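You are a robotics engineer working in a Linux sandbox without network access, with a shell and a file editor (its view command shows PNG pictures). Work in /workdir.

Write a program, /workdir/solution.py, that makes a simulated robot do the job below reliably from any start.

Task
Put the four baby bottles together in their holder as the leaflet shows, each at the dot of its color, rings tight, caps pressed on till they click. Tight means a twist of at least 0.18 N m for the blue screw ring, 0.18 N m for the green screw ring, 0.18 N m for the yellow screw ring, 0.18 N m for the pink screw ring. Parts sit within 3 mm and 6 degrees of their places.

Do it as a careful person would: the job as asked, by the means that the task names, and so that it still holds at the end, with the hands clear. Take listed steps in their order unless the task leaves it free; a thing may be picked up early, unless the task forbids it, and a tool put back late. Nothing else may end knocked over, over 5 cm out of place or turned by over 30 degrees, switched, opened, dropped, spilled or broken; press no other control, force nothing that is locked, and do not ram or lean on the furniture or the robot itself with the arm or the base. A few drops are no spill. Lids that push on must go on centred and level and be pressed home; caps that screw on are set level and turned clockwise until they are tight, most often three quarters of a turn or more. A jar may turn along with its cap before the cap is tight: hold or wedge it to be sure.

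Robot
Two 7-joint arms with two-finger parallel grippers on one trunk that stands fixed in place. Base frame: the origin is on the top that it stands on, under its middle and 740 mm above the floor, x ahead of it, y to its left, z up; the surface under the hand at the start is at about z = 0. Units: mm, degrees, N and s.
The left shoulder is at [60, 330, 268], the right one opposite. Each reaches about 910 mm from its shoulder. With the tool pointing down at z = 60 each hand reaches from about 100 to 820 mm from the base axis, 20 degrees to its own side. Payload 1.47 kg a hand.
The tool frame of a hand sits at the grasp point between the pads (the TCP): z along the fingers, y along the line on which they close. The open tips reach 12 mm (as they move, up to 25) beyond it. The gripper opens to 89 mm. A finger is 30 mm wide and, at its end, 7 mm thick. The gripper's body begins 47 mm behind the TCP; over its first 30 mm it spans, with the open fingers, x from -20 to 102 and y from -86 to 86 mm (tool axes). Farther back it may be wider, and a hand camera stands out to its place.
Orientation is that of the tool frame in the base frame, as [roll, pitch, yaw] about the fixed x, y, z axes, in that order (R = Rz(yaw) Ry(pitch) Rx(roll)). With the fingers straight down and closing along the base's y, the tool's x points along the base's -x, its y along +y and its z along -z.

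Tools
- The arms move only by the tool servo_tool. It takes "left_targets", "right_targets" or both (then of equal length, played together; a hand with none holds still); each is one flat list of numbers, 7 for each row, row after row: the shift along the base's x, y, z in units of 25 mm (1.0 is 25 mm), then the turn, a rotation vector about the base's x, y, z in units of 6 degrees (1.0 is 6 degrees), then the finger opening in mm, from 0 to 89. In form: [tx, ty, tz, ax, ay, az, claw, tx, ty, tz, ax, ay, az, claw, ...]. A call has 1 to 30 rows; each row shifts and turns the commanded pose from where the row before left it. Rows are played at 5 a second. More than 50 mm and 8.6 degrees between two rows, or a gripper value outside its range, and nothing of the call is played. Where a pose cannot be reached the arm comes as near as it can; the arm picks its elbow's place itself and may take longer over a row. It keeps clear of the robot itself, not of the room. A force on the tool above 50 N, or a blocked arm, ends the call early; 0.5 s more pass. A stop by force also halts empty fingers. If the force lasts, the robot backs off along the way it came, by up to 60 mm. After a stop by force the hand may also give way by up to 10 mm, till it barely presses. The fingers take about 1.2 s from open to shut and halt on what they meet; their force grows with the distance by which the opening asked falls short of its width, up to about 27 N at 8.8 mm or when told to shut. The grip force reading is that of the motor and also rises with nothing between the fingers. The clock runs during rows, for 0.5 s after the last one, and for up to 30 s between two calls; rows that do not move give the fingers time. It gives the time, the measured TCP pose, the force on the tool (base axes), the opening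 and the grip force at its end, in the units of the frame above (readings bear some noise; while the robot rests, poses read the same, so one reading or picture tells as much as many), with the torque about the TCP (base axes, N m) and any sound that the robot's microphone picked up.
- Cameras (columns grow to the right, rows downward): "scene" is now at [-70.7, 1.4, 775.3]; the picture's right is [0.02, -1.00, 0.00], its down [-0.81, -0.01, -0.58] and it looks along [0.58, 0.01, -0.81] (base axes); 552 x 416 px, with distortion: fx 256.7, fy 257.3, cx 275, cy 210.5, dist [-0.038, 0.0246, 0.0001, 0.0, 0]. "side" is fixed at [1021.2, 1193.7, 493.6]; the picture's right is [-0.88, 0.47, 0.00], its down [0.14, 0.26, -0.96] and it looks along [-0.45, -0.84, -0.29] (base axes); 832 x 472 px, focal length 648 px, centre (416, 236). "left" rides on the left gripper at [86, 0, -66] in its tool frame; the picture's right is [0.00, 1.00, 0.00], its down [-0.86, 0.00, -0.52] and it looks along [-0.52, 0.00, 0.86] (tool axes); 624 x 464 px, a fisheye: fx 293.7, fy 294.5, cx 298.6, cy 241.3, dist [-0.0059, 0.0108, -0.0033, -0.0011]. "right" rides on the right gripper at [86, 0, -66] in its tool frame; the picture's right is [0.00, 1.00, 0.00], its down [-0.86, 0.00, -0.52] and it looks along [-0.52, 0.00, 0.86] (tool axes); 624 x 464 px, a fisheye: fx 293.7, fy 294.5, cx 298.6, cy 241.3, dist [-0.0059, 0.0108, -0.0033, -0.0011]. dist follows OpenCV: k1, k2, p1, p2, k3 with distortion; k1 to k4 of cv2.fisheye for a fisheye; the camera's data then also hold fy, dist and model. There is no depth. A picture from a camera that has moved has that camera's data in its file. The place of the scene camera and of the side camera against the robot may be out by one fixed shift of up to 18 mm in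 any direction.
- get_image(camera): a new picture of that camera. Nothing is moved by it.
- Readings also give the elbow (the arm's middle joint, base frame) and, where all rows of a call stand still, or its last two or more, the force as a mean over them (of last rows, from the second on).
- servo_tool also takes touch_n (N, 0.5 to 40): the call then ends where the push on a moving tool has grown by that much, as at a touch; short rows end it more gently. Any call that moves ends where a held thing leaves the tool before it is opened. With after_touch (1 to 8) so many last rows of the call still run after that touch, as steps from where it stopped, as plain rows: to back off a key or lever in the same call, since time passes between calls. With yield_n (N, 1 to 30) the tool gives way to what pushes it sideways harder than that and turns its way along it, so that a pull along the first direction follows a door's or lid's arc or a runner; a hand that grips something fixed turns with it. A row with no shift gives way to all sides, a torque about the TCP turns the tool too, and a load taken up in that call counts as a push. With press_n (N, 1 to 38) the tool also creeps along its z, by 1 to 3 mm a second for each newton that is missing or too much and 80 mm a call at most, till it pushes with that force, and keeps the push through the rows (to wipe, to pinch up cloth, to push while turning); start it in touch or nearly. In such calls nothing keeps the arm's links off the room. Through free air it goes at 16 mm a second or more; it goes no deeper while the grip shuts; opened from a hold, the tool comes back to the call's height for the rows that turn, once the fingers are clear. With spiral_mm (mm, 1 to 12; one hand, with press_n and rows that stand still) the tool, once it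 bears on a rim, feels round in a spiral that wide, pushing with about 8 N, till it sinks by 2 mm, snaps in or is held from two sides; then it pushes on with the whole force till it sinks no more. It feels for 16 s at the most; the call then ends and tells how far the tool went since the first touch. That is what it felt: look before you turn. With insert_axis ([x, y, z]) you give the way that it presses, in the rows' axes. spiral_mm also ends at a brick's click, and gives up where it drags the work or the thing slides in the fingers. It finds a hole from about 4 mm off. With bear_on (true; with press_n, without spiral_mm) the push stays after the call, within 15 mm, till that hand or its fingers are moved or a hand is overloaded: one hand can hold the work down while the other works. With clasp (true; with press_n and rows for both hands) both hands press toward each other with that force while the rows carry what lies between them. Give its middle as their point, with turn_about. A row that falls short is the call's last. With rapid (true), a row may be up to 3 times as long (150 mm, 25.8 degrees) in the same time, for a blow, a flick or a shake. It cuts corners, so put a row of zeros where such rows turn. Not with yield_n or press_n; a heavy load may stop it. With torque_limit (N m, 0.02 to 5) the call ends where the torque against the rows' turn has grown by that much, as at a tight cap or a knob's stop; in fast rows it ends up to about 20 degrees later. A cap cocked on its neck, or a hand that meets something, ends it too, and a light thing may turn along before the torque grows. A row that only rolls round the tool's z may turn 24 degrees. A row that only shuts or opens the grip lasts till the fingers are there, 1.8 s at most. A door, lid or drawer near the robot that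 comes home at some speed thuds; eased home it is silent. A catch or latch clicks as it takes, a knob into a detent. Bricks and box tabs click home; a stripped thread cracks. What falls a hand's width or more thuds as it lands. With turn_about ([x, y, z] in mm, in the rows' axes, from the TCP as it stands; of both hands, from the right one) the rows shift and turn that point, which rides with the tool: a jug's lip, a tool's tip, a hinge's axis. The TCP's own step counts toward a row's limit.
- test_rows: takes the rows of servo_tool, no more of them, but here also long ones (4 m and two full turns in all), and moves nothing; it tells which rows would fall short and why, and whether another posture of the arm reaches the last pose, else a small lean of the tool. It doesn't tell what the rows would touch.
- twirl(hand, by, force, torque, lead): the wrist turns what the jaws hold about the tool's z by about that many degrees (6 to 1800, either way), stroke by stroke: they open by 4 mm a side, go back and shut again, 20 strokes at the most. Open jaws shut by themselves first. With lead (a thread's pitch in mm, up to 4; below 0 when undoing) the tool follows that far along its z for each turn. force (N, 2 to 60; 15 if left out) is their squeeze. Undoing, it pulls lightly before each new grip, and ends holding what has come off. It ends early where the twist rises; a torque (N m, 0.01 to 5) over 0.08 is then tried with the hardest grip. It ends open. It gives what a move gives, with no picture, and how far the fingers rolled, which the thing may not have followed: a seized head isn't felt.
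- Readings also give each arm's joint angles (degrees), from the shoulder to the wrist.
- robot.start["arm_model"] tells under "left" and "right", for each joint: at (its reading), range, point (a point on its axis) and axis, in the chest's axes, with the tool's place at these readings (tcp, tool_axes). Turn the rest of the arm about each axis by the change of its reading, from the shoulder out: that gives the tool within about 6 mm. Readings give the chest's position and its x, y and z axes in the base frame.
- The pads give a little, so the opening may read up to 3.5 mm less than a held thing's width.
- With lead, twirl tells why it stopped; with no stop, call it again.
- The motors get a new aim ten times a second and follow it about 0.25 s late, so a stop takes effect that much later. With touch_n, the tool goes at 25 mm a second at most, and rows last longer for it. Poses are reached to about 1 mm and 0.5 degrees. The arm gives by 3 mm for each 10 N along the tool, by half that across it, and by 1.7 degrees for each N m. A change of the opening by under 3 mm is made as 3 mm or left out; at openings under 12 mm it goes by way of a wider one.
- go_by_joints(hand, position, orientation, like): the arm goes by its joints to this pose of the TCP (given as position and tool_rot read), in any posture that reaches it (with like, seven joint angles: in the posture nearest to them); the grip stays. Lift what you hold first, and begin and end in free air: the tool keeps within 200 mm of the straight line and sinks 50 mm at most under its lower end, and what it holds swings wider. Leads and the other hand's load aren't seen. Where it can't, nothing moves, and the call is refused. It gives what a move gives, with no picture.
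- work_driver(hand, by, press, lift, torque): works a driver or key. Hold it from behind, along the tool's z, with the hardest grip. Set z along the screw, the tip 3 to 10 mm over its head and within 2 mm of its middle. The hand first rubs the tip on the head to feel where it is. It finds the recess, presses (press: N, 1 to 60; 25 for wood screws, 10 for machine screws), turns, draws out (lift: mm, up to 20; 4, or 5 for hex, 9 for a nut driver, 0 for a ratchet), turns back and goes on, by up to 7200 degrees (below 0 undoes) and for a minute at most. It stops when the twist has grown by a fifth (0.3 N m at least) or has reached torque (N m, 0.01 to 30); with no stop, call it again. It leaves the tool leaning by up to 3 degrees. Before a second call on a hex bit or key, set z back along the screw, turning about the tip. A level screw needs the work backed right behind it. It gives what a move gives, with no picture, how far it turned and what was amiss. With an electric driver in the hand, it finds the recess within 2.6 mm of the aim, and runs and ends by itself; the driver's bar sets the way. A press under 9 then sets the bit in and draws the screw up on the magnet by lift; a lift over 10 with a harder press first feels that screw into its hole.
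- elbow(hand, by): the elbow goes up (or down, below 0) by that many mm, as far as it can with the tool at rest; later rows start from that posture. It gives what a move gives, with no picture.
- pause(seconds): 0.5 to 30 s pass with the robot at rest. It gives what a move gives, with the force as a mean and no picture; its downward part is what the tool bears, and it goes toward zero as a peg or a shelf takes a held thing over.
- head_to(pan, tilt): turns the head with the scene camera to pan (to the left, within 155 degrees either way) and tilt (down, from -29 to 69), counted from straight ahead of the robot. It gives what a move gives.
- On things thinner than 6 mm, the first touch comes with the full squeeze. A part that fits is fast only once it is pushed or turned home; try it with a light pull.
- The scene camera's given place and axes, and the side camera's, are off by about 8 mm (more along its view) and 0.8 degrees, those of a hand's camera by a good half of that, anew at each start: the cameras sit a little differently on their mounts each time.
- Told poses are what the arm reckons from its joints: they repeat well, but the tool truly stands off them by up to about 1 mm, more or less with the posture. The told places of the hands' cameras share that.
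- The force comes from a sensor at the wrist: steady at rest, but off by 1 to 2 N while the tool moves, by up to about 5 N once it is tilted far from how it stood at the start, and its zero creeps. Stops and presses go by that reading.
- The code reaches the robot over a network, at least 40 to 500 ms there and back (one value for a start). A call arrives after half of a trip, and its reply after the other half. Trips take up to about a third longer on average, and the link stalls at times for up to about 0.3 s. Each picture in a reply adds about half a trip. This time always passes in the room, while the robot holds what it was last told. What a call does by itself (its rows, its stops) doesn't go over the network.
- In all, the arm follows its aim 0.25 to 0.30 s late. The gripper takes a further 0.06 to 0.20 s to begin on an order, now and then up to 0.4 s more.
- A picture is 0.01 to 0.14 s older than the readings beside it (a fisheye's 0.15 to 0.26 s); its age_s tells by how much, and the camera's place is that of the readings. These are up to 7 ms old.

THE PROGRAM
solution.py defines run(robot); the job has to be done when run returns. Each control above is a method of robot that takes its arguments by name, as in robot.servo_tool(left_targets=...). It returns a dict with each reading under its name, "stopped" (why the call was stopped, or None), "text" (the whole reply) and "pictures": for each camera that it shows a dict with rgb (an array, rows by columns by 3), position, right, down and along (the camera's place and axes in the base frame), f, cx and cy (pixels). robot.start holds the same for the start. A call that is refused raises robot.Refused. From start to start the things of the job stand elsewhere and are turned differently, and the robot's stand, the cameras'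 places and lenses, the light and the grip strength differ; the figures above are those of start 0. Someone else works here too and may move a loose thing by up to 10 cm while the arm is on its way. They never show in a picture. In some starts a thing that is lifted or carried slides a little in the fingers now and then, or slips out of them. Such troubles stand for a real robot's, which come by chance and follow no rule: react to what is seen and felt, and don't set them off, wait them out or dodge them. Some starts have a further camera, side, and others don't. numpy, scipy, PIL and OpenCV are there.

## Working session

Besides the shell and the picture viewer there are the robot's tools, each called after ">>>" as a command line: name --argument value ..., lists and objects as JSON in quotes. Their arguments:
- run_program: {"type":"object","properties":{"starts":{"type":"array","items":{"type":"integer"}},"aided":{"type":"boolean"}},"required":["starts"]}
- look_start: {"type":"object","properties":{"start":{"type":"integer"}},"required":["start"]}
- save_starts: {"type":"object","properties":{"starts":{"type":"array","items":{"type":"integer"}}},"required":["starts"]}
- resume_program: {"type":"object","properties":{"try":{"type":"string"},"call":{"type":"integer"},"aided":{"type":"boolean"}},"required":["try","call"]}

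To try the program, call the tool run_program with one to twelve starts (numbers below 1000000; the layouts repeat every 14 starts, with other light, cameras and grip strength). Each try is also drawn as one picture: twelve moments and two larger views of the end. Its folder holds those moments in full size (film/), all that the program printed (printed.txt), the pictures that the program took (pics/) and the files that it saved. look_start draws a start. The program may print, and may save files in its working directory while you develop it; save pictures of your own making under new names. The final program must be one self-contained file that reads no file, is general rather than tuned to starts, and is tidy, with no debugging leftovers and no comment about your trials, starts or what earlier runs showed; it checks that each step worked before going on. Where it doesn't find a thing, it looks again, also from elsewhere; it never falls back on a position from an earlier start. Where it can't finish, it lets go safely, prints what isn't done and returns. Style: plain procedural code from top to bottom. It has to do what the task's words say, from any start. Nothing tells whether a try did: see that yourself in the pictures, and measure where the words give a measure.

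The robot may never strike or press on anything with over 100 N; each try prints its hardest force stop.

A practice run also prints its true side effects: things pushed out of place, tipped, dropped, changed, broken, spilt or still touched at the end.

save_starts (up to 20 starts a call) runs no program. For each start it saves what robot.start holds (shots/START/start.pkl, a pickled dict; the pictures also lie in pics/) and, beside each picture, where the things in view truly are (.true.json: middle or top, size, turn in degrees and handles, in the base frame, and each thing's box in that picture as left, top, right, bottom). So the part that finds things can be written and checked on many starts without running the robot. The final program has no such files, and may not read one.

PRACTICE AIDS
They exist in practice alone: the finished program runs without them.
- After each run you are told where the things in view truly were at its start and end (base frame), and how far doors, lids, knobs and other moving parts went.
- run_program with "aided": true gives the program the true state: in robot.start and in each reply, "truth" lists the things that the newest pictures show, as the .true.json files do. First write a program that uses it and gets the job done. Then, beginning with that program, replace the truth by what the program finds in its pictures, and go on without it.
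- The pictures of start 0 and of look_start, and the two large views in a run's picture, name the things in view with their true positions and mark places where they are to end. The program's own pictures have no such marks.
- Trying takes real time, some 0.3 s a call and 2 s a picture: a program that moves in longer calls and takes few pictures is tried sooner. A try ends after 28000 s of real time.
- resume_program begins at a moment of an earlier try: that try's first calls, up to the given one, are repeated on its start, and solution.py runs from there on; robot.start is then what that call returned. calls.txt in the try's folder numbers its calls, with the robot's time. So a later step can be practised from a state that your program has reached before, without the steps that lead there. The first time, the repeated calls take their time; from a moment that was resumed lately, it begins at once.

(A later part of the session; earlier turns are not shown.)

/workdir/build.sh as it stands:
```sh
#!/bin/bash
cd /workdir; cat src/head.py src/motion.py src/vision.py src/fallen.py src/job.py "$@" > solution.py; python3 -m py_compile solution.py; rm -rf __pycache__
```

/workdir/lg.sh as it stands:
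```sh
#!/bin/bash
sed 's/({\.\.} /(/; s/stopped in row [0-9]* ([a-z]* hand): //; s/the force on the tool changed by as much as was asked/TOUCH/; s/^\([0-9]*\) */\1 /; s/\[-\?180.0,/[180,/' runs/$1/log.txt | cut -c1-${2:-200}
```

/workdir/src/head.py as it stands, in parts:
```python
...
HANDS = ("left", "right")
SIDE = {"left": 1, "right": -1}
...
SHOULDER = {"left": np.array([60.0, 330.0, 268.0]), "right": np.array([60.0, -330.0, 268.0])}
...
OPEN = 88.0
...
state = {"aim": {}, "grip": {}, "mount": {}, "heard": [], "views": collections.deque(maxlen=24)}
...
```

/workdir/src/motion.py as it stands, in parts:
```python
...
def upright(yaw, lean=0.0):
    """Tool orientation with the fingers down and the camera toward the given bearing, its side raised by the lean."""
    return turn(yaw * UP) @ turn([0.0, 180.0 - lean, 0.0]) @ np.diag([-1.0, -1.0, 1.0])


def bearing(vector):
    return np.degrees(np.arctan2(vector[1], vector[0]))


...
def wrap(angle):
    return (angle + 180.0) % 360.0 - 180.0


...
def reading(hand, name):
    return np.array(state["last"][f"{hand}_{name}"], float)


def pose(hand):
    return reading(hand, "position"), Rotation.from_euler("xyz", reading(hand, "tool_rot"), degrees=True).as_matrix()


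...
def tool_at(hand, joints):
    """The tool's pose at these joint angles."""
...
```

```bash
cd /workdir && for r in runs/0[23]*; do [ -f $r/log.txt ] && awk -v r=$(basename $r) '/>mount/{j=$3" "$4} /TRUE/{last=$0} /^[0-9]+ +>/{f=$2} /!trouble.*slipped|!set_on.*slipped|!pick.*slipped/{if ($1!=t) print r,$1,j,f; t=$1} /left the tool/ && !/fingers/{print r,$1,j,"LEFT",$2,$3,$10,$11,$12}' $r/log.txt; done | head -70; for r in runs/03[0-3]* runs/02[4-9]*; do echo -n "$(basename $r):$(grep -c '>mount' $r/log.txt) "; done
```

```text
022_start3 525 (ring blue LEFT .ease [443.5,-127.5,148.1] 25.20 28.20 stopped
022_start3 629 (ring green LEFT .ease [443.4,-42.8,148.1] 24.90 27.20 stopped
024_start102 1117 (cap yellow LEFT .pick [374.2,125.0,141.6] 46.10 0.00 stopped
024_start102 1117 (cap yellow >pick
024_start104 363 (nipple blue >pick
024_start104 405 (nipple green >pick
027_start140 201 (bottle blue) LEFT .swing [431.1,-133.9,199.7] 24.00 0.90 stopped
027_start140 201 (bottle blue) LEFT !set_on the [ 431. -135.
027_start140 201 (bottle blue) LEFT !trouble the [ 431. -135.
027_start140 635 (nipple green) LEFT .pick [543.1,311.0,120.4] 18.40 0.10 stopped
027_start140 635 (nipple green) >pick
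027_start142 519 (nipple yellow) LEFT .pick [543.3,478.0,84.4] 17.60 0.20 stopped
027_start142 519 (nipple yellow) >pick
027_start147 308 (bottle green) LEFT .set_on [399.2,-47.5,105.1] 25.50 1.50 stopped
027_start147 936 (bottle yellow) LEFT .swing [370.9,-263.5,199.1] 37.70 1.20 stopped
027_start147 936 (bottle yellow) LEFT !put_back the [ 370. -263.
027_start147 936 (bottle yellow) LEFT !trouble the [ 370. -263.
030_start142 145 (bottle green) LEFT .pick [373.7,-356.1,165.2] 0.00 1.70 stopped
030_start142 145 (bottle green) >pick
030_start142 165 (bottle green) LEFT .set_on [393.6,-56.9,200.9] 0.00 13.90 stopped
030_start142 1069 (nipple blue) LEFT .swing [538.6,184.3,201.7] 17.60 0.00 stopped
030_start142 1069 (nipple blue) LEFT !put_back the [544. 228. 200.]:
030_start142 1069 (nipple blue) LEFT !trouble the [544. 228. 200.]:
030_start150 263 (bottle yellow) LEFT .sink [367.9,-259.8,130.0] 40.00 6.30 stopped
031_start164 291 (tube blue) >pick
031_start165 70 (bottle blue) >set_on
031_start165 297 (tube blue) >pick
031_start166 192 (tube blue) >pick
033_start170 318 (tube yellow) >set_on
033_start170 363 (tube yellow) LEFT .mount [168.7,11.1,183.7] 29.20 0.00 stopped
033_start172 386 (tube yellow) >pick
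033_start176 428 (nipple pink) LEFT .pick [544.3,307.6,174.0] 26.40 14.90 stopped
033_start176 436 (nipple pink) >lower
033_start176 458 (nipple green) >pick
035_start161 1184 (tube blue) >lower
035_start165 626 (tube pink) >set_on
035_start165 1731 (nipple blue) >pick
035_start165 1958 (ring blue) >put_back
035_start166 1238 (nipple blue) >pick_fallen
036_start180 383 (tube pink) >pick_fallen
036_start181 749 (nipple blue) >pick_fallen
036_start181 790 (nipple blue) >pick_fallen
036_start181 832 (nipple blue) >pick_fallen
030_start102:20 030_start142:14 030_start145:1 030_start147:20 030_start150:20 030_start151:20 030_start152:20 030_start153:20 030_start158:20 030_start160:20 031_start145:1 031_start161:3 031_start162:3 031_start164:3 031_start165:3 031_start166:3 032_start145:0 033_start145:3 033_start159:16 033_start168:20 033_start169:20 033_start170:17 033_start171:20 033_start172:20 033_start174:20 033_start175:0 033_start176:20 033_start177:20 033_start178:20 024_start102:24 024_start104:23 024_start99:20 025_start5: 026_start5:0 027_start102:20 027_start140:16 027_start142:20 027_start145:5 027_start147:5 027_start149:0 028_start145: 029_start145: grep: runs/025_start5/log.txt: No such file or directory
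grep: runs/028_start145/log.txt: No such file or directory
grep: runs/029_start145/log.txt: No such file or directory
```

```bash
cd /workdir && ./lg.sh 033_start170 170 | awk '$1>=295 && $1<=330'; echo; ./lg.sh 033_start172 170 | awk '$1>=372 && $1<=400'; echo; ./lg.sh 031_start165 170 | awk '$1>=55 && $1<=80'; echo;  ./lg.sh 033_start176 170 | awk '$1>=420 && $1<=462'
```

```text
295 .press [393.7,-56.6,145.0] [-179.8,-0.2,-6.3] F [0.5,0.7,20.7] Mz 0.00 g 0.00 22.10  
297 .press [393.9,-57.6,142.3] [179.9,0.0,-6.6] F [-0.9,-0.2,36.2] Mz 0.00 g 0.00 21.80  
298 .press [394.0,-57.6,142.2] [180,-0.1,-6.6] F [-1.4,-0.5,41.2] Mz 0.01 g 0.00 21.70  
300 .ease [393.4,-58.2,145.4] [180,-0.1,-6.6] F [0.3,-0.5,0.4] Mz 0.01 g 0.00 22.70  
302 <fasten True
302 >mount (tube yellow)
302 >hover (right tube yellow [554.5,-411.4,13.0] 0.00)
307 look 41 right [535.3,-411.5,165.1] q [-7.0,6.0,-3.0,120.0,0.0,54.0,-11.0]
307 <fit_heights (tube [552.0,-413.3,13.0]) (([552.0,-413.3,13.0] 1.49))
310 look 42 right [551.1,-413.5,127.9] q [-7.0,12.0,-3.0,119.0,1.0,49.0,-11.0]
310 <fit (tube [552.0,-413.3,13.0] 3.00) ([552.6,-413.1,13.0] 1.27)
310 <hover [552.6,-413.1,13.0]
310 >pick (right tube [552.6,-413.1,13.0])
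311 .sink [553.4,-413.8,114.4] [-179.6,0.1,0.3] F [0.3,-0.7,0.5] Mz 0.01 g 34.00 0.10  
313 .sink [552.3,-412.3,111.0] [179.9,0.0,0.8] F [0.2,-0.9,1.0] Mz 0.00 g 34.00 0.00 TOUCH 
315 .fingers [552.4,-413.5,111.9] [179.9,0.0,0.8] F [0.5,-0.7,0.6] Mz 0.00 g 19.90 27.80  
317 TRUE pick vent tube [-0.8,-0.6,60.0] tilt 0 exp [0.3,-0.0,59.9]
317 >set_on (yellow)
318 !set_on the tube slipped out
318 !trouble the tube slipped out
318 >fasten (right tube yellow)
322 .swing [373.6,31.4,199.8] [179.9,0.1,-6.3] F [0.5,-1.0,0.5] Mz 0.00 g 57.60 0.00  heard: thud, thud
322 look 43 right [373.6,31.4,199.8] q [25.0,4.0,24.0,118.0,-2.0,59.0,57.0]
322 <fit (tube [404.1,28.2,42.7] 3.00) ([406.9,27.0,42.7] 0.58)
322 <fit (bottle [404.1,28.2,10.0] 3.00) ([404.7,28.4,10.0] 1.42)
322 <fasten False
322 >hover (right tube yellow [157.5,-67.4,13.0] 40.00)
326 !hover the right hand did not get to [142. -80. 165.]: out of reach
326 !trouble the right hand did not get to [142. -80. 165.]: out of reach
327 >hover (right tube yellow [157.5,-67.4,13.0] 40.00)

372 look 38 right [521.3,-506.4,165.7] q [2.0,9.0,-24.0,117.0,5.0,54.0,-24.0]
372 <fit_heights (tube [553.6,-507.3,13.0]) (([553.6,-507.3,13.0] 1.71))
376 look 39 right [553.1,-506.5,126.3] q [1.0,18.0,-22.0,113.0,9.0,51.0,-26.0]
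376 <fit (tube [553.6,-507.3,13.0] 3.00) ([554.2,-507.1,13.0] 1.02)
376 <hover [554.2,-507.1,13.0]
376 >pick (right tube [554.2,-507.1,13.0])
378 .sink [554.3,-507.3,115.1] [-179.9,0.0,0.1] F [0.1,0.2,0.1] Mz -0.01 g 34.00 0.10  
380 .sink [555.4,-507.6,110.4] [179.6,0.1,0.1] F [-0.2,0.2,0.7] Mz 0.00 g 34.00 0.20 TOUCH 
383 .fingers [554.5,-507.4,111.6] [179.6,0.1,0.1] F [0.1,0.1,0.0] Mz 0.00 g 20.00 28.00  
386 !pick the tube slipped out
386 !trouble the tube slipped out
386 >hover (right tube yellow [540.8,-506.1,13.0] 0.00)
389 .swing [521.0,-506.0,163.9] [180,-0.1,0.1] F [0.1,0.1,0.2] Mz 0.01 g 33.50 0.00  heard: thud
389 look 40 right [521.0,-506.0,163.9] q [1.0,9.0,-23.0,118.0,4.0,54.0,-24.0]
389 <fit_heights (tube [553.1,-507.7,13.0]) (([553.1,-507.7,13.0] 1.69))
393 look 41 right [552.4,-507.5,128.2] q [-0.0,18.0,-21.0,113.0,8.0,51.0,-25.0]
393 <fit (tube [553.1,-507.7,13.0] 3.00) ([553.7,-507.5,13.0] 1.02)
393 <hover [553.7,-507.5,13.0]
393 >pick (right tube [553.7,-507.5,13.0])
395 .sink [553.8,-507.9,114.5] [180,0.1,0.1] F [0.1,0.2,0.2] Mz 0.02 g 33.50 0.10  
397 .sink [554.6,-506.8,110.4] [180,0.1,-0.4] F [0.1,0.0,0.7] Mz 0.01 g 33.50 0.00 TOUCH 
400 .fingers [553.1,-507.7,111.3] [180,0.0,-0.4] F [0.1,0.4,0.1] Mz 0.00 g 20.00 28.30  

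55 look 10 right [441.1,-395.9,175.1] q [36.0,-17.0,-44.0,138.0,-14.0,55.0,1.0]
55 <fit_heights (bottle [456.5,-396.9,10.0]) (([456.5,-396.9,10.0] 1.42) ([451.3,-394.9,0.0] 0.87))
58 look 11 right [456.2,-397.6,139.8] q [38.0,-8.0,-48.0,139.0,-8.0,47.0,-4.0]
58 <fit (bottle [456.5,-396.9,10.0] 3.00) ([456.5,-397.1,10.0] 1.45)
58 <fit (bottle [451.3,-394.9,0.0] 3.00) ([449.9,-396.9,0.0] 0.74)
58 <hover [456.5,-397.1,10.0]
58 >pick (right bottle [456.5,-397.1,10.0])
61 .sink [456.8,-397.4,80.0] [179.9,0.1,0.4] F [0.2,0.4,0.3] Mz 0.00 g 72.00 0.10  
63 .fingers [456.8,-397.5,80.1] [179.9,0.1,0.4] F [0.0,0.4,0.6] Mz -0.01 g 53.70 27.20  
65 TRUE pick blue baby bottle [0.5,0.0,19.8] tilt 1 exp [-0.2,-0.0,20.1]
65 >set_on (blue)
68 TRUE swing blue baby bottle [-0.3,0.0,20.5] tilt 0 exp [-0.2,-0.0,20.1]
68 TRUE overlook blue baby bottle [-0.3,0.0,20.5] tilt 0 exp [-0.2,-0.0,20.1]
68 look 12 right [347.3,-227.0,199.5] q [42.0,-33.0,-20.0,150.0,-12.0,62.0,35.0]
68 <fit (well [377.7,-227.7,10.0] 3.00) ([377.7,-227.9,10.0] 1.64)
70 !set_on the bottle slipped out
70 !trouble the bottle slipped out
70 >fasten (right bottle blue)
72 look 13 right [347.9,-225.9,200.1] q [41.0,-33.0,-20.0,150.0,-12.0,62.0,35.0]
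72 <fit (bottle [377.1,-227.8,10.0] 3.00) ([376.9,-227.8,10.0] 1.37)
72 <fit (well [377.1,-227.8,10.0] 3.00) ([377.5,-229.0,10.0] 0.69)
72 <fasten True
72 >mount (bottle pink)
72 >hover (right bottle pink [469.4,-487.7,10.0] 0.00)
76 look 14 right [448.7,-488.0,175.3] q [36.0,-10.0,-57.0,132.0,-11.0,54.0,-14.0]
76 <fit_heights (bottle [464.4,-488.8,10.0]) (([464.4,-488.8,10.0] 1.50) ([457.8,-489.6,0.0] 0.88))
78 look 15 right [464.2,-488.4,139.5] q [38.0,0.0,-60.0,133.0,-0.0,47.0,-22.0]
78 <fit (bottle [464.4,-488.8,10.0] 3.00) ([464.6,-488.6,10.0] 1.60)
78 <fit (bottle [457.8,-489.6,0.0] 3.00) ([455.2,-486.6,0.0] 0.77)
78 <hover [464.6,-488.6,10.0]
78 >pick (right bottle [464.6,-488.6,10.0])

420 look 50 left [545.6,307.9,81.1] q [32.0,18.0,-30.0,124.0,13.0,42.0,-7.0]
420 <fit (nipple [545.2,308.5,10.0] 3.00) ([545.0,308.3,10.0] 1.47)
420 <fit (nipple [539.0,309.0,0.0] 3.00) ([535.6,309.0,0.0] 0.76)
420 <hover [545.0,308.3,10.0]
420 >pick (left nipple [545.0,308.3,10.0])
424 .sink [544.6,308.1,39.1] [179.8,0.1,-0.4] F [0.7,-0.3,0.4] Mz 0.01 g 43.20 0.00  
426 .fingers [544.7,308.0,39.5] [179.8,0.1,-0.4] F [0.7,-0.4,0.5] Mz 0.01 g 16.80 10.70  
428 TRUE pick rubber nipple [1.6,-0.5,15.0] tilt 7 exp [0.4,-0.0,11.5]
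428 .pick [544.3,307.6,174.0] [179.8,-0.4,-0.4] F [0.3,-0.2,0.6] Mz 0.02 g 26.40 14.90 the held thing left the tool 
428 >set_on (pink)
431 TRUE swing rubber nipple [1.6,-0.1,18.0] tilt 7 exp [0.4,-0.0,11.5]
431 TRUE overlook rubber nipple [1.6,-0.1,18.0] tilt 7 exp [0.4,-0.0,11.5]
431 look 51 left [429.4,114.3,200.0] q [46.0,-6.0,-15.0,129.0,-2.0,57.0,20.0]
431 <fit (tube [460.2,108.1,40.0] 3.00) ([460.4,107.3,40.0] 1.62)
431 <fit (bottle [460.2,108.1,10.0] 3.00) ([458.8,107.9,10.0] 1.18)
433 TRUE set_on rubber nipple [1.6,0.9,18.1] tilt 7 exp [0.4,-0.0,11.5]
434 TRUE set_on rubber nipple [1.4,-0.0,17.7] tilt 8 exp [0.4,-0.0,11.5]
434 >lower (left nipple [460.0,107.3,146.9])
436 !lower the nipple slipped out
436 !set_on the nipple slipped out
436 !trouble the nipple slipped out
437 .fingers [459.8,107.1,155.8] [-179.8,0.4,-12.8] F [0.7,-0.4,0.5] Mz 0.01 g 27.20 0.00  
438 >fasten (left nipple pink)
440 look 52 left [431.2,114.7,199.5] q [44.0,-6.0,-14.0,128.0,-1.0,58.0,18.0]
440 <fit (nipple [459.9,108.3,113.0] 3.00) ([459.5,107.9,113.0] 1.64)
440 <fit (tube [459.9,108.3,40.0] 3.00) ([459.3,107.9,40.0] 0.88)
440 <fasten True
440 >mount (nipple green)
440 >hover (left nipple green [545.8,392.3,10.0] 0.00)
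444 look 53 left [525.4,392.6,105.3] q [24.0,12.0,-33.0,127.0,9.0,44.0,-15.0]
448 look 54 left [496.9,342.6,105.0] q [27.0,5.0,-29.0,134.0,4.0,42.0,-5.0]
448 <fit_heights (nipple [516.8,343.3,10.0]) (([516.8,343.3,10.0] 1.70) ([510.3,343.4,0.0] 0.80))
450 look 55 left [517.0,343.7,80.7] q [26.0,12.0,-28.0,130.0,9.0,39.0,-8.0]
450 <fit (nipple [516.8,343.3,10.0] 3.00) ([516.4,343.3,10.0] 1.37)
450 <fit (nipple [510.3,343.4,0.0] 3.00) ([511.3,344.4,0.0] 0.82)
450 <hover [516.4,343.3,10.0]
450 >pick (left nipple [516.4,343.3,10.0])
454 .sink [516.1,343.0,38.7] [180,0.1,-0.2] F [0.6,-0.2,0.4] Mz 0.00 g 44.40 0.10  
456 .fingers [516.3,343.1,39.2] [180,-0.2,-0.5] F [0.8,-0.2,0.7] Mz 0.00 g 18.40 5.50  
458 !pick the nipple slipped out
458 !trouble the nipple slipped out
459 >hover (left nipple green [545.8,392.3,10.0] 0.00)
```

```bash
cd /workdir && ./lg.sh 036_start183 230 | awk '$1>=925 && $1<=1056' | grep -v "TRUE\|press\|<fit\|OFF"; echo; ./lg.sh 036_start183 250 | awk '$1>=1745' | grep  "look\|swing\|change" ; echo; ./lg.sh 036_start184 250 | awk '$1>=845 && $1<=880' | grep  "look\|swing\|change"
```

```text
925 .fingers [608.3,-69.7,32.0] [177.4,15.7,17.4] F [-0.8,-0.5,0.6] Mz -0.01 g 39.30 26.90  
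928 .pick_fallen [608.7,-70.2,237.8] [177.5,15.8,16.8] F [-0.4,-0.3,0.1] Mz -0.01 g 39.30 27.60  
928 <pick_fallen 59.86
928 >set_on (pink)
931 look 94 right [378.7,108.9,238.3] q [88.0,17.0,-39.0,98.0,11.0,69.0,45.0]
937 >lower (right tube [409.6,101.3,127.3])
941 .sink [410.3,102.3,134.7] [-179.4,-60.0,90.6] F [0.2,-0.6,4.6] Mz 0.06 g 39.30 27.30 TOUCH 
943 .sink [411.3,101.6,135.0] [-179.2,-60.2,90.5] F [0.6,-0.8,4.4] Mz 0.09 g 39.30 27.60 TOUCH 
946 .sink [409.2,104.0,133.2] [-179.1,-60.2,90.4] F [0.3,-0.4,4.0] Mz 0.06 g 39.30 27.40 TOUCH 
949 .sink [408.8,101.4,134.3] [-179.4,-60.1,90.7] F [0.3,-0.5,4.1] Mz 0.04 g 39.30 27.90 TOUCH 
952 .sink [409.3,98.6,134.8] [-179.1,-60.3,90.5] F [0.5,-0.8,4.3] Mz 0.07 g 39.30 27.30 TOUCH 
954 .sink [409.8,101.2,134.7] [-179.1,-59.8,90.5] F [0.2,-0.6,4.7] Mz 0.05 g 39.30 27.30 TOUCH 
954 <lower 7.45
956 .fingers [409.8,101.2,134.6] [-179.1,-60.3,90.5] F [0.6,-0.6,3.5] Mz 0.07 g 52.80 0.00  
958 >fasten (right tube pink)
964 look 95 right [379.4,109.1,200.1] q [101.0,24.0,-55.0,102.0,21.0,65.0,38.0]
966 .fingers [379.4,109.2,200.0] [-179.9,0.0,1.5] F [0.0,0.0,0.4] Mz 0.00 g 0.00 22.80  
969 .sink [408.0,108.8,148.5] [179.7,-0.1,1.5] F [-0.1,-0.5,0.3] Mz -0.01 g 0.00 22.80  
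971 .sink [408.8,109.2,144.5] [179.7,-0.1,1.5] F [-0.3,-0.3,1.1] Mz -0.01 g 0.00 23.30 TOUCH 
979 .ease [407.0,108.9,144.6] [-179.9,0.2,1.4] F [0.5,0.0,0.2] Mz -0.02 g 0.00 22.90  
980 <fasten True
980 RESULT tube pink None
980 >mount (nipple blue)
992 .swing [476.6,-359.3,306.0] [178.9,0.1,1.4] F [0.2,0.1,-0.3] Mz -0.01 g 0.00 22.70 the arm was blocked (forearm on something outside) the right forearm leant on something, up to 71 N
992 !trouble the right hand did not get to [ 417. -460.  320.]: the arm was blocked (forearm on something outside); the commanded pose is now the measured one
993 . [478.2,-358.2,305.9] [179.9,0.1,1.2] F [0.3,-0.3,0.3] Mz -0.01 g 0.00 22.80  the right forearm leant on something, up to 23 N
997 >hover (left nipple blue [545.5,226.3,10.0] 0.00)
1000 look 96 left [525.0,227.1,104.8] q [5.0,11.0,7.0,125.0,-2.0,44.0,14.0]
1003 look 97 left [546.0,225.4,82.1] q [6.0,17.0,7.0,121.0,-4.0,42.0,15.0]
1003 <hover [545.7,225.7,10.0]
1003 >pick (left nipple [545.7,225.7,10.0])
1006 .sink [545.7,225.2,38.3] [179.9,0.1,0.0] F [0.1,-1.0,0.0] Mz 0.01 g 43.60 0.00  
1007 .fingers [545.8,225.2,38.4] [179.9,0.1,0.0] F [0.2,-0.9,0.3] Mz 0.02 g 19.20 3.20  
1014 DROP nipple blue [527.4,172.4,200.0]
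1014 !trouble dropped on purpose
1014 >recover (nipple blue 0.00)
1018 .roll [508.5,178.8,200.2] [-179.7,-0.1,-83.6] F [0.1,-1.0,-0.2] Mz 0.01 g 88.40 0.00  
1018 look 98 left [508.5,178.8,200.2] q [6.0,2.0,13.0,119.0,-1.0,58.0,-64.0]
1020 .roll [508.6,178.9,200.2] [-179.7,0.0,-18.8] F [0.0,-1.0,0.2] Mz 0.00 g 88.40 0.10  
1020 look 99 left [508.6,178.9,200.2] q [7.0,2.0,12.0,119.0,-1.0,59.0,0.0]
1022 .roll [508.6,179.0,200.1] [-179.7,0.0,46.4] F [0.2,-0.8,-0.1] Mz 0.01 g 88.40 0.10  
1022 look 100 left [508.6,179.0,200.1] q [9.0,2.0,10.0,119.0,-1.0,59.0,66.0]
1022 SF 3 nipple 0.82 [529.0,109.1,13.6] t115 0.79 [459.6,228.7,21.3] t145 true (([529.0,109.0,11.0] 115)) cpu3
1028 look 101 left [455.7,274.8,320.5] q [6.0,-16.0,2.0,118.0,1.0,78.0,7.0]
1028 SF 1 nipple 1.12 [544.8,392.6,27.0] t4 1.09 [547.2,400.2,13.8] t134 true (([546.0,394.0,28.0] 0)) cpu2
1034 .roll [525.4,389.6,259.5] [180,0.0,-57.7] F [0.1,-1.0,-0.2] Mz 0.01 g 88.40 0.00  
1034 look 102 left [525.4,389.6,259.5] q [3.0,-1.0,-10.0,113.0,-0.0,68.0,-65.0]
1036 .roll [525.4,389.3,259.3] [180,0.1,7.3] F [0.2,-1.0,-0.1] Mz 0.02 g 88.40 0.00  
1036 look 103 left [525.4,389.3,259.3] q [2.0,-1.0,-10.0,113.0,-0.0,68.0,0.0]
1037 .roll [525.4,389.6,259.2] [-179.9,0.1,72.4] F [0.0,-1.1,-0.5] Mz 0.01 g 88.40 0.10  
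1037 look 104 left [525.4,389.6,259.2] q [1.0,-1.0,-9.0,113.0,-0.0,68.0,65.0]
1037 SF 3 nipple 0.74 [545.4,463.4,26.3] t50 0.72 [548.5,312.8,27.7] t13 true (([546.0,478.0,28.0] 0)) cpu3
1046 look 105 right [434.6,-395.4,319.8] q [25.0,-22.0,-29.0,121.0,-11.0,79.0,0.0]
1046 SF 1 nipple 1.05 [561.3,-547.3,24.1] t115 1.03 [411.1,-548.0,23.6] t115 true () cpu5
1054 .swing [557.5,-506.3,265.5] [-178.9,-9.3,-85.3] F [-0.8,1.7,0.6] Mz -0.05 g 87.60 0.00 nd): the force on the tool passed its limit at 51 N (the readings are from after the stop) 
1054 !trouble the right hand did not get to [ 543. -539.  260.]: the force on the tool passed its limit at 51 N (the readings are from after the stop); the commanded pose is now the measured one
1056 .swing [552.3,-476.2,268.6] [-179.2,0.5,-83.6] F [0.1,-0.5,0.6] Mz 0.00 g 87.60 0.00 the arm was blocked the right forearm leant on something, up to 53 N
1056 !trouble the right hand did not get to [ 394. -537.  200.]: the arm was blocked; the commanded pose is now the measured one

1746 look 178 right [507.9,-26.2,200.5] q [18.0,16.0,18.0,103.0,-6.0,62.0,69.0]
1748 look 179 right [507.3,-26.1,199.9] q [12.0,16.0,25.0,103.0,-8.0,62.0,5.0]
1749 look 180 right [508.1,-26.4,200.2] q [2.0,18.0,36.0,103.0,-11.0,63.0,-57.0]
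1756 look 181 right [502.4,-16.4,115.3] q [16.0,22.0,21.0,109.0,-10.0,50.0,42.0]
1759 look 182 right [523.4,-15.0,86.2] q [17.0,28.0,19.0,106.0,-12.0,48.0,42.0]
1770 TRUE swing blue bottle cap [1.3,-0.1,5.8] tilt 0 exp [0.0,0.0,9.5]
1785 look 183 right [376.1,308.5,147.7] q [60.0,68.0,15.0,25.0,-14.0,88.0,66.0]
1792 .swing [557.4,-208.4,297.7] [-179.9,-0.5,0.4] F [0.1,-0.6,0.7] Mz 0.00 g 67.60 0.00 the arm was blocked (forearm on something outside) the right forearm leant on something, up to 106 N

847 look 114 left [455.9,274.2,320.4] q [38.0,-17.0,-26.0,118.0,-8.0,78.0,15.0]
854 look 115 left [525.8,390.4,199.7] q [35.0,2.0,-42.0,120.0,2.0,58.0,-66.0]
856 look 116 left [525.8,390.3,199.5] q [34.0,2.0,-42.0,120.0,2.0,58.0,-2.0]
858 look 117 left [525.8,390.4,199.4] q [34.0,2.0,-42.0,120.0,2.0,59.0,64.0]
869 look 118 right [434.2,-396.3,320.1] q [-13.0,-19.0,2.0,121.0,1.0,78.0,-11.0]
877 .swing [419.0,-490.6,246.0] [-179.5,-0.6,-65.1] F [-0.3,0.3,-0.3] Mz -0.02 g 88.10 0.00 the arm was blocked (forearm on something outside) the right forearm leant on something, up to 34 N
878 .swing [419.5,-489.4,245.6] [-179.8,-0.3,-65.4] F [-0.5,0.0,-0.5] Mz 0.00 g 88.10 0.20 the arm was blocked the right forearm leant on something, up to 18 N
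```

```bash
cd /workdir && ls runs/036_start183 runs/036_start183/film | head -40; tail -5 runs/036_start183/calls.txt | cut -c1-300; grep -h "leant on" runs/0*/log.txt | wc -l; grep "leant on" runs/0*/log.txt | sed 's/runs.//; s/.log.txt//; s/F \[.*the arm/ the arm/' | cut -c1-200
```

```text
runs/036_start183:
calls.txt
film
film.png
log.txt
pics
printed.txt
rec.pkl
solution.py

runs/036_start183/film:
00_0s.png
01_57s.png
02_94s.png
03_166s.png
04_271s.png
05_432s.png
06_599s.png
07_823s.png
08_1020s.png
09_1254s.png
10_1466s.png
11_1793s.png
844 1782.8 s servo_tool
845 1784.8 s servo_tool
846 1784.9 s get_image
847 1785.9 s servo_tool
848 1792.5 s servo_tool
94
030_start152:1332    .swing [300.3,89.2,319.6] [-179.9,-0.1,0.0] F [1.1,0.5,0.4] Mz 0.00 g 87.60 0.10  the left upper arm leant on something, up to 12 N
031_start166:55     .swing [396.5,725.9,175.0] [-180.0,-0.2,0.0] F [-0.2,-0.3,-0.3] Mz 0.00 g 71.90 0.10  the left upper arm leant on something, up to 5 N
033_start168:328     .swing [538.2,-414.1,164.0] [179.7,0.1,0.7] F [0.2,0.0,0.0] Mz -0.01 g 34.00 0.10  the right upper arm leant on something, up to 8 N
033_start170:367     .swing [173.0,5.3,178.5] [-179.6,0.6,165.5] F [14.8,-0.3,21.6] Mz -0.05 g 35.20 7.90  the right upper arm leant on something, up to 10 N
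033_start170:369    .fingers [173.2,5.4,178.7] [-179.5,0.7,165.6] F [-0.2,0.3,-0.4] Mz 0.04 g 46.80 0.00  the right upper arm leant on something, up to 7 N
033_start175:6   .swing [435.0,-456.8,314.2] [179.6,0.0,-12.4]  the arm was blocked (forearm on something outside) the right forearm leant on something, up to 25 N
035_start162:573     .sink [546.1,-25.4,30.0] [-179.9,-59.8,-102.2] F [-1.1,0.9,0.9] Mz 0.11 g 39.70 20.80  the left upper arm leant on something, up to 38 N
035_start162:574     .sink [547.0,-25.4,30.0] [-180.0,-59.8,-102.1]  the arm was blocked (upper arm on something outside) the left upper arm leant on something, up to 58 N
035_start162:576     .fingers [546.3,-26.0,30.1] [-179.8,-59.8,-102.3] F [-1.0,0.8,1.0] Mz 0.10 g 53.50 0.10  the left upper arm leant on something, up to 37 N
035_start162:579    .put_back [546.5,-25.1,199.4] [179.9,0.2,-102.0] F [0.0,0.6,0.4] Mz -0.01 g 53.50 0.10  the left upper arm leant on something, up to 36 N
035_start162:994     .sink [538.5,-55.5,35.6] [179.9,-59.9,-102.5]  the arm was blocked (upper arm on something outside) the left upper arm leant on something, up to 59 N
035_start162:996     .fingers [539.2,-55.1,35.7] [-179.9,-59.8,-102.7] F [-1.0,0.9,1.1] Mz 0.12 g 64.90 0.00  the left upper arm leant on something, up to 56 N
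035_start162:998    .put_back [538.8,-54.9,199.7] [-179.9,-0.2,-102.6] F [0.0,0.5,0.8] Mz 0.00 g 64.90 0.10  the left upper arm leant on something, up to 55 N
035_start162:1129     .sink [537.9,-54.9,28.3] [179.9,-59.9,-102.6] F [-0.7,0.8,1.4] Mz 0.08 g 50.80 14.40 stopped in row 8 (left hand): the force on the tool changed by as much as was asked the left 
035_start162:1131     .fingers [538.9,-54.6,27.8] [179.9,-59.8,-102.6] F [-0.7,0.9,1.3] Mz 0.08 g 64.90 0.10  the left upper arm leant on something, up to 12 N
035_start162:1134    .put_back [538.8,-54.3,200.5] [-179.9,-0.4,-102.5] F [-0.2,0.7,0.6] Mz -0.01 g 64.90 0.10  the left upper arm leant on something, up to 9 N
035_start162:1236     .sink [555.5,5.2,124.8] [178.0,31.5,-70.3]  the arm was blocked (upper arm on something outside) the left upper arm leant on something, up to 54 N
035_start162:1238    .pick_fallen [556.0,4.9,126.3] [177.9,32.3,-70.4] F [0.6,0.4,0.2] Mz 0.09 g 64.90 0.00  the left upper arm leant on something, up to 12 N
035_start162:1239     .fingers [555.7,4.7,125.6] [177.9,32.4,-70.4] F [0.7,0.6,0.2] Mz 0.10 g 64.90 0.00  the left upper arm leant on something, up to 9 N
035_start162:1240    .pick_fallen [555.7,4.6,127.0] [177.9,32.3,-70.4]  the arm is stretched; short by 9.0 mm and 1.0 degrees) the left upper arm leant on something, up to 6 N[38.5, 69.3, 5.7, 25.5, -
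035_start162:1242  . [555.7,5.4,199.3] [-179.8,0.4,-70.4] F [-0.1,0.4,0.4] Mz 0.00 g 64.90 0.00  the left upper arm leant on something, up to 12 N
035_start162:1268     .sink [565.5,11.6,138.0] [179.8,26.1,-42.4] F [0.5,0.6,0.5] Mz 0.08 g 64.90 0.00  the left upper arm leant on something, up to 24 N
035_start162:1277    .pick_fallen [551.7,19.8,61.7] [-180.0,30.8,-42.3]  the arm was blocked (upper arm on something outside) the left upper arm leant on something, up to 29 N
035_start162:1278    .pick_fallen [553.0,18.2,65.3] [180.0,31.4,-42.3] F [0.6,0.4,0.1] Mz 0.08 g 64.90 0.10  the left upper arm leant on something, up to 26 N
035_start162:1280     .fingers [552.7,18.7,64.1] [-180.0,31.5,-42.4] F [0.4,0.4,0.3] Mz 0.07 g 64.90 0.10  the left upper arm leant on something, up to 24 N
035_start162:1282    .pick_fallen [547.0,17.8,77.5] [-180.0,31.4,-42.4]  the arm is stretched; short by 6.0 mm and 0.0 degrees) the left upper arm leant on something, up to 43 N[35.9, 66.4, -3.7, 38.1
035_start164:682    .sink [537.8,217.4,83.0] [-179.1,-0.7,0.0]  the arm was blocked (upper arm on something outside) the right upper arm leant on something, up to 53 N
035_start164:683    .fingers [538.2,218.5,88.4] [-178.9,-0.9,0.0] F [0.1,0.3,0.2] Mz 0.00 g 33.20 0.10  the right upper arm leant on something, up to 50 N
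035_start164:684   .put_back [536.6,216.7,91.8] [-179.3,-0.6,0.0]  the arm is stretched; short by 8.0 mm and 0.0 degrees) the right upper arm leant on something, up to 49 N[49.0, 73.7, -0.2, 23.0, 0.3
035_start164:963    .sink [414.3,315.0,106.9] [-176.7,-1.8,0.3]  the arm is stretched; short by 3.0 mm and 0.0 degrees) the right upper arm leant on something, up to 8 N[61.3, 73.7, -0.7, 21.2, 0.7, 8
035_start164:964    .fingers [414.1,315.3,106.8] [-176.7,-1.8,0.3] F [-0.1,0.4,0.2] Mz -0.01 g 65.50 0.20  the right upper arm leant on something, up to 8 N
035_start164:966   .put_back [413.8,315.1,115.6] [-176.4,-1.9,0.3]  the arm is stretched; short by 13.0 mm and 1.0 degrees) the right upper arm leant on something, up to 21 N[61.3, 74.4, -0.5, 18.4, 0
035_start165:659       .swing [235.2,165.0,199.2] [180.0,0.2,-63.1]  the arm was blocked (upper arm on something outside) the left upper arm leant on something, up to 64 N
035_start165:1050       .swing [223.7,-101.9,196.6] [179.5,1.1,-13.0]  the arm was blocked (upper arm on something outside) the right upper arm leant on something, up to 69 N
035_start165:1054      .swing [417.2,-459.8,319.6] [-179.8,0.1,0.0] F [-0.3,-0.2,0.2] Mz -0.02 g 87.60 0.10  the right upper arm leant on something, up to 32 N
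035_start165:1446       .swing [249.2,-158.9,197.7] [179.7,0.4,-13.8]  the arm was blocked (upper arm on something outside) the right upper arm leant on something, up to 82 N
035_start165:2141    .pick_fallen [221.1,-251.1,99.3] [-180.0,26.6,-62.5]  the arm is stretched; short by 3.0 mm and 0.0 degrees) the left upper arm leant on something, up to 25 N[71.3, 71.4, 5.3, 24.
035_start165:2142     .fingers [221.1,-251.0,99.1] [-180.0,26.6,-62.5] F [0.1,0.5,1.2] Mz 0.03 g 64.50 0.10  the left upper arm leant on something, up to 9 N
035_start165:2143    .pick_fallen [221.4,-250.4,99.5] [-180.0,26.7,-62.5]  the arm is stretched; short by 10.0 mm and 1.0 degrees) the left upper arm leant on something, up to 11 N[71.3, 71.0, 5.2, 25
035_start165:2145  . [221.4,-249.5,200.2] [-179.9,0.2,-62.5] F [-0.3,0.5,0.5] Mz -0.01 g 64.50 0.10  the left upper arm leant on something, up to 9 N
035_start166:210       .swing [294.0,-233.3,200.1] [179.8,0.3,36.4]  the arm was blocked (forearm on something outside) the right forearm leant on something, up to 46 N
035_start166:326       .swing [309.6,-218.3,198.4] [179.9,0.4,38.7]  the arm was blocked (forearm on something outside) the right forearm leant on something, up to 50 N
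035_start166:423       .swing [301.7,-208.7,198.8] [179.5,0.0,3.0]  the arm was blocked (forearm on something outside) the right forearm leant on something, up to 52 N
035_start166:433       .swing [356.2,-252.5,197.5] [180.0,0.7,62.2]  the arm was blocked (forearm on something outside) the right forearm leant on something, up to 53 N
035_start166:530       .swing [301.2,-205.6,198.9] [179.5,0.3,-3.9]  the arm was blocked (forearm on something outside) the right forearm leant on something, up to 46 N
035_start166:637       .swing [303.0,-194.9,199.8] [-180.0,-0.1,-27.6]  the arm was blocked (forearm on something outside) the right forearm leant on something, up to 14 N
035_start166:639      .swing [302.3,-195.4,217.2] [179.3,0.0,-27.3]  the arm was blocked the right forearm leant on something, up to 55 N
035_start166:723       .swing [303.6,-195.2,198.0] [179.4,0.3,-29.2]  the arm was blocked (forearm on something outside) the right forearm leant on something, up to 49 N
035_start166:834       .swing [300.5,-217.4,199.3] [-180.0,0.3,25.3] F [0.3,0.0,-0.2] Mz -0.01 g 87.70 0.00  the right forearm leant on something, up to 48 N
035_start166:836       .swing [301.6,-219.3,199.2] [179.5,0.4,26.4]  the arm was blocked (forearm on something outside) the right forearm leant on something, up to 49 N
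035_start166:934       .swing [302.5,-206.8,198.6] [179.8,0.0,0.1]  the arm was blocked (forearm on something outside) the right forearm leant on something, up to 49 N
035_start166:1737    .sink [411.8,306.5,127.7] [-177.8,-1.3,-0.1]  the arm is stretched; short by 3.0 mm and 0.0 degrees) the right upper arm leant on something, up to 24 N[61.1, 69.2, -0.2, 25.6, 0.1
035_start175:1008       .swing [238.9,202.2,199.4] [180.0,0.1,-46.6]  the arm was blocked (upper arm on something outside) the left upper arm leant on something, up to 72 N
035_start175:1156     .sink [371.5,-147.4,218.5] [-177.5,-37.1,10.8]  the arm was blocked (forearm on something outside) the right forearm leant on something, up to 28 N
035_start175:1156    .pick_fallen [370.7,-147.0,218.3] [-177.6,-37.2,11.1] F [0.6,0.1,0.3] Mz -0.03 g 50.00 0.10  the right forearm leant on something, up to 40 N
035_start175:1158     .fingers [370.8,-147.1,218.3] [-177.6,-37.2,11.0] F [0.5,0.5,0.3] Mz -0.05 g 50.00 0.00  the right forearm leant on something, up to 21 N
035_start175:1159    .pick_fallen [369.8,-147.4,217.9] [-178.0,-37.1,11.3]  the arm was blocked (forearm on something outside) the right forearm leant on something, up to 51 N
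035_start175:1174    .pick_fallen [407.0,-173.5,218.9] [179.4,-21.3,84.6]  the arm was blocked (forearm on something outside) the right forearm leant on something, up to 19 N
035_start175:1181     .sink [407.5,-173.9,77.4] [179.4,-21.2,84.5] F [0.3,0.4,0.2] Mz -0.01 g 50.00 0.10  the right forearm leant on something, up to 9 N
035_start175:1207    .pick_fallen [390.8,-168.7,219.2] [179.5,-23.1,60.6]  the arm was blocked (forearm on something outside) the right forearm leant on something, up to 30 N
035_start175:1217    .pick_fallen [400.0,-155.8,55.9] [178.5,-31.2,61.6]  the arm was blocked (forearm on something outside) the right forearm leant on something, up to 56 N
035_start175:1218    .pick_fallen [401.0,-158.2,55.6] [178.0,-31.0,61.7]  the arm was blocked (forearm on something outside) the right forearm leant on something, up to 27 N
035_start175:1220    .pick_fallen [397.7,-158.6,63.7] [177.8,-31.7,62.7]  the arm was blocked (forearm on something outside) the right forearm leant on something, up to 26 N
036_start180:816    .sink [379.4,310.6,53.3] [-180.0,-0.1,0.3] F [0.5,0.7,0.1] Mz -0.01 g 51.10 14.80  the right upper arm leant on something, up to 6 N
036_start181:981    .sink [410.2,303.7,135.6] [-178.3,-1.1,-0.1]  the arm is stretched; short by 3.0 mm and 0.0 degrees) the right upper arm leant on something, up to 11 N[61.2, 70.9, -0.4, 21.2, 0.3,
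036_start181:983    .fingers [410.3,303.9,135.1] [-178.2,-1.1,-0.1] F [-0.1,-0.1,-0.1] Mz 0.00 g 66.60 0.00  the right upper arm leant on something, up to 7 N
036_start181:984   .put_back [409.5,302.9,139.2] [-178.3,-1.1,-0.1]  the arm is stretched; short by 12.0 mm and 0.0 degrees) the right upper arm leant on something, up to 11 N[61.2, 71.4, -0.4, 19.6, 
036_start181:1106     .sink [294.2,-59.6,81.9] [-176.9,-30.2,4.2]  the arm was blocked (upper arm on something outside) the right wrist leant on something, up to 15 N
036_start182:597    .put_back [558.3,-7.9,200.2] [-179.9,-59.9,96.2] F [0.0,-0.7,-0.3] Mz -0.01 g 39.30 28.10  the right upper arm leant on something, up to 4 N
036_start182:610    .put_back [558.6,-7.8,199.7] [-179.8,-0.2,96.9] F [-0.2,-0.4,-0.3] Mz 0.01 g 53.10 0.10  the right upper arm leant on something, up to 19 N
036_start183:136     .put_back [522.4,0.7,201.0] [179.9,-60.1,91.3] F [0.2,-0.6,2.9] Mz 0.03 g 52.80 27.30  the right upper arm leant on something, up to 5 N
036_start183:142      .sink [523.3,1.0,70.8] [179.9,-60.0,91.4] F [0.1,-0.3,3.5] Mz 0.00 g 52.80 27.10 stopped in row 28 (right hand): the force on the tool changed by as much as was asked the right u
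036_start183:144      .fingers [522.6,1.0,70.7] [179.9,-60.0,91.4] F [0.0,-0.5,3.5] Mz 0.01 g 67.20 0.00  the right upper arm leant on something, up to 9 N
036_start183:146     .put_back [522.9,0.9,200.1] [179.9,0.1,91.6] F [-0.4,-0.3,0.2] Mz 0.00 g 67.20 0.10  the right upper arm leant on something, up to 5 N
036_start183:484    .set_on [402.9,-158.3,235.4] [-165.2,-32.1,42.5]  the arm was blocked (forearm on something outside) the right forearm leant on something, up to 29 N
036_start183:486    .set_on [405.2,-161.0,229.7] [-165.5,-36.2,48.1]  the arm was blocked (forearm on something outside) the right forearm leant on something, up to 31 N
036_start183:692    .set_on [394.8,-147.4,235.4] [-168.7,-19.0,27.7]  the arm was blocked (forearm on something outside) the right forearm leant on something, up to 26 N
036_start183:694    .set_on [397.4,-148.4,230.9] [-167.1,-22.8,32.4]  the arm was blocked (forearm on something outside) the right forearm leant on something, up to 23 N
036_start183:698      .sink [413.3,-152.6,138.8] [-167.1,-22.8,32.5] F [0.2,-0.2,1.5] Mz 0.02 g 39.60 27.90 stopped in row 21 (right hand): the force on the tool changed by as much as was asked the ri
036_start183:772    .set_on [395.7,-148.0,236.0] [-168.4,-18.3,27.0]  the arm was blocked (forearm on something outside) the right forearm leant on something, up to 29 N
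036_start183:774    .set_on [397.2,-148.8,231.1] [-167.4,-22.5,32.2]  the arm was blocked (forearm on something outside) the right forearm leant on something, up to 25 N
036_start183:992   .swing [476.6,-359.3,306.0] [178.9,0.1,1.4]  the arm was blocked (forearm on something outside) the right forearm leant on something, up to 71 N
036_start183:993  . [478.2,-358.2,305.9] [179.9,0.1,1.2] F [0.3,-0.3,0.3] Mz -0.01 g 0.00 22.80  the right forearm leant on something, up to 23 N
036_start183:1056     .swing [552.3,-476.2,268.6] [-179.2,0.5,-83.6]  the arm was blocked the right forearm leant on something, up to 53 N
036_start183:1057     .swing [532.6,-489.4,267.6] [179.9,-0.1,-85.4]  the arm was blocked the right forearm leant on something, up to 33 N
036_start183:1231    .sink [532.4,210.1,114.7] [179.9,0.0,0.0] F [0.3,-0.1,0.2] Mz -0.01 g 18.90 3.60  the right upper arm leant on something, up to 32 N
036_start183:1232    .sink [533.1,212.3,117.8] [-179.7,-0.4,0.0]  the arm was blocked (upper arm on something outside) the right upper arm leant on something, up to 56 N
036_start183:1234    .fingers [533.4,212.9,120.1] [-179.6,-0.5,0.0] F [0.1,-0.2,0.3] Mz -0.02 g 32.80 0.10  the right upper arm leant on something, up to 38 N
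036_start183:1235   .put_back [531.1,210.3,126.5] [-179.8,-0.3,0.0]  the arm is stretched; short by 11.0 mm and 0.0 degrees) the right upper arm leant on something, up to 29 N[49.3, 67.4, -1.4, 28.8, 
036_start183:1792   .swing [557.4,-208.4,297.7] [-179.9,-0.5,0.4]  the arm was blocked (forearm on something outside) the right forearm leant on something, up to 106 N
036_start184:877     .swing [419.0,-490.6,246.0] [-179.5,-0.6,-65.1]  the arm was blocked (forearm on something outside) the right forearm leant on something, up to 34 N
036_start184:878     .swing [419.5,-489.4,245.6] [-179.8,-0.3,-65.4]  the arm was blocked the right forearm leant on something, up to 18 N
036_start184:882    .swing [501.5,-95.1,320.2] [180.0,-0.1,0.0] F [-0.4,0.1,-0.8] Mz -0.02 g 88.10 0.10  the right forearm leant on something, up to 5 N
036_start184:1076   .put_back [400.1,281.1,200.3] [-179.8,0.1,0.1]  the arm is stretched; short by 20.0 mm and 0.0 degrees) the right upper arm leant on something, up to 16 N[54.7, 64.4, 29.3, 24.3, -
```

View /workdir/runs/036_start183/film.png

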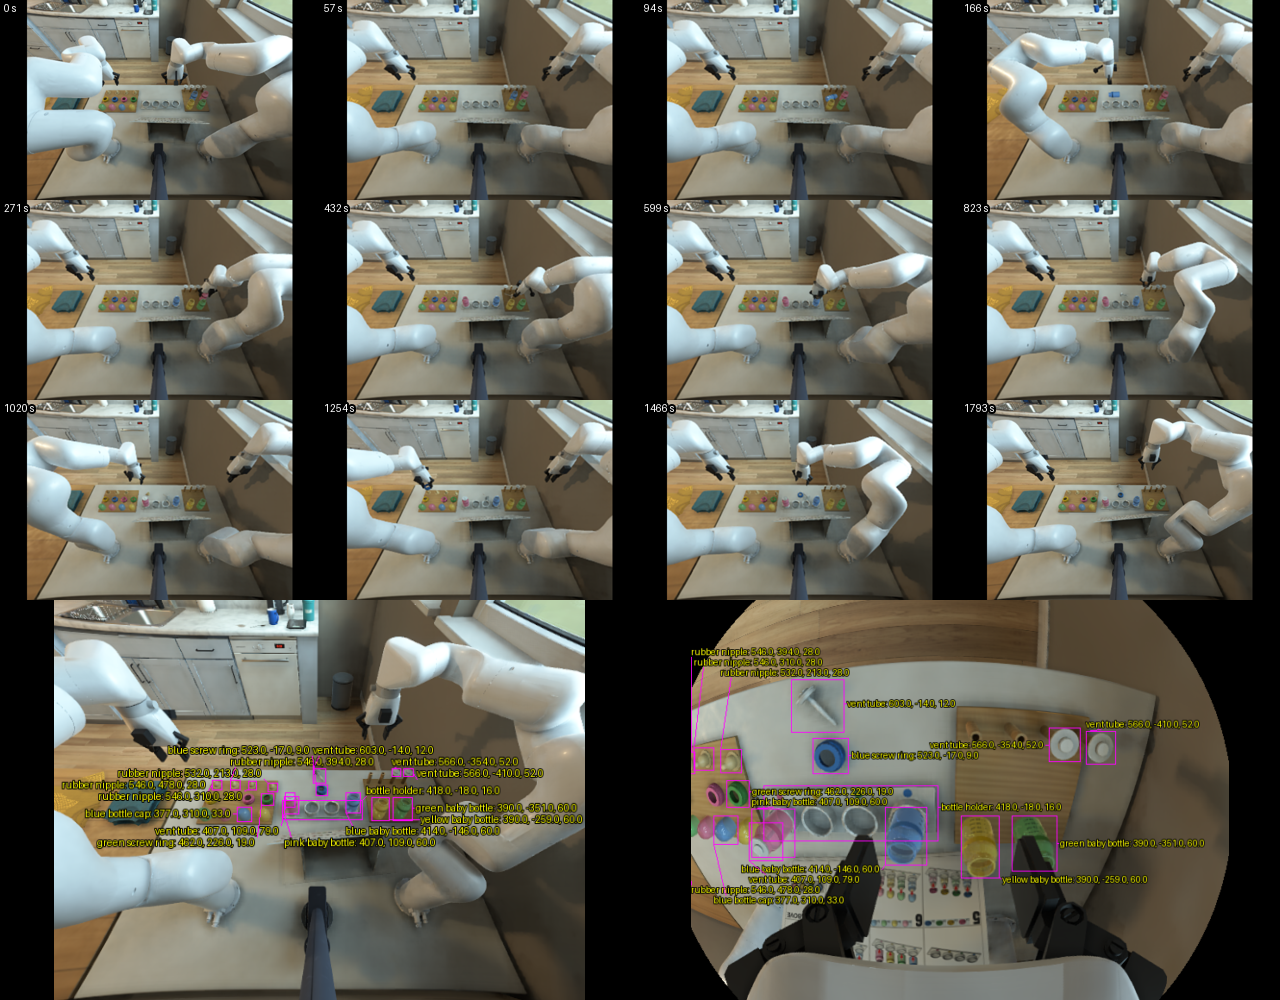

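```bash
cd /workdir && cat > /tmp/gl.py <<'EOF'

def joints_for(hand, position, rotation, seed):
    def misses(free):
        place, facing = tool_at(hand, np.insert(free, 2, 0.0))
        return np.concatenate([place - position, 200.0 * Rotation.from_matrix(facing @ rotation.T).as_rotvec()])
    return np.insert(least_squares(misses, np.delete(seed, 2)).x, 2, 0.0)

def run(robot):
    state.update(robot=robot, last=robot.start, model=robot.start["arm_model"], held=None)
    for hand in HANDS: state["grip"][hand], state["aim"][hand] = OPEN, pose(hand)
    np.set_printoptions(precision=1, suppress=True, linewidth=200)
    for hand in HANDS:
        s = SIDE[hand]
        for p, yaw, lean in (((417, 460 * s, 320), 0, 0), ((400, 0, 240), 30, 0), ((546, 400 * s, 200), 0, 0), ((380, -130 * s, 200), 0, 0), ((365, 260 * s, 200), 0, 0), ((365, 260 * s, 200), 60, 0),
                             ((530, 0, 200), -90 * s, 0), ((530, 0, 200), -90 * s, 60), ((410, 150 * s, 238), -90 * s, 60), ((410, 150 * s, 238), 0, 0), ((417, 460 * s, 320), 0, 0)):
            p = np.array(p, float); r = upright(yaw, lean); b = bearing(p - SHOULDER[hand])
            seed = np.array([-s * b, 0, 0, 120, 0, 60, s * wrap(yaw - b)]); q = joints_for(hand, p, r, seed); t = state['last']['time_s']; q0 = reading(hand, 'joint angles')
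            path = np.array([tool_at(hand, q0 + (q - q0) * k)[0] for k in np.linspace(0, 1, 11)]); sag = path[:, 2] - np.linspace(path[0, 2], path[-1, 2], 11)
            try: state['last'] = robot.go_by_joints(hand=hand, position=p.tolist(), orientation=Rotation.from_matrix(r).as_euler('xyz', degrees=True).tolist(), like=q.tolist())
            except robot.Refused as e: print('REFUSED', e); continue
            P, R = pose(hand)
            print(hand[0], p, yaw, lean, f"dt {state['last']['time_s'] - t:.1f} err", P - p, f"{np.degrees(Rotation.from_matrix(R @ r.T).magnitude()):.1f}", 'dq', reading(hand, 'joint angles') - q, 'q', q.round(), f'sag {sag.min():.0f} {sag.max():.0f}', state['last']['stopped'], [x for x in state['last']['text'].split('\n') if 'lean' in x])
    print(state['last']['text'])
EOF
./build.sh /tmp/gl.py
```

```text
(no output)
```

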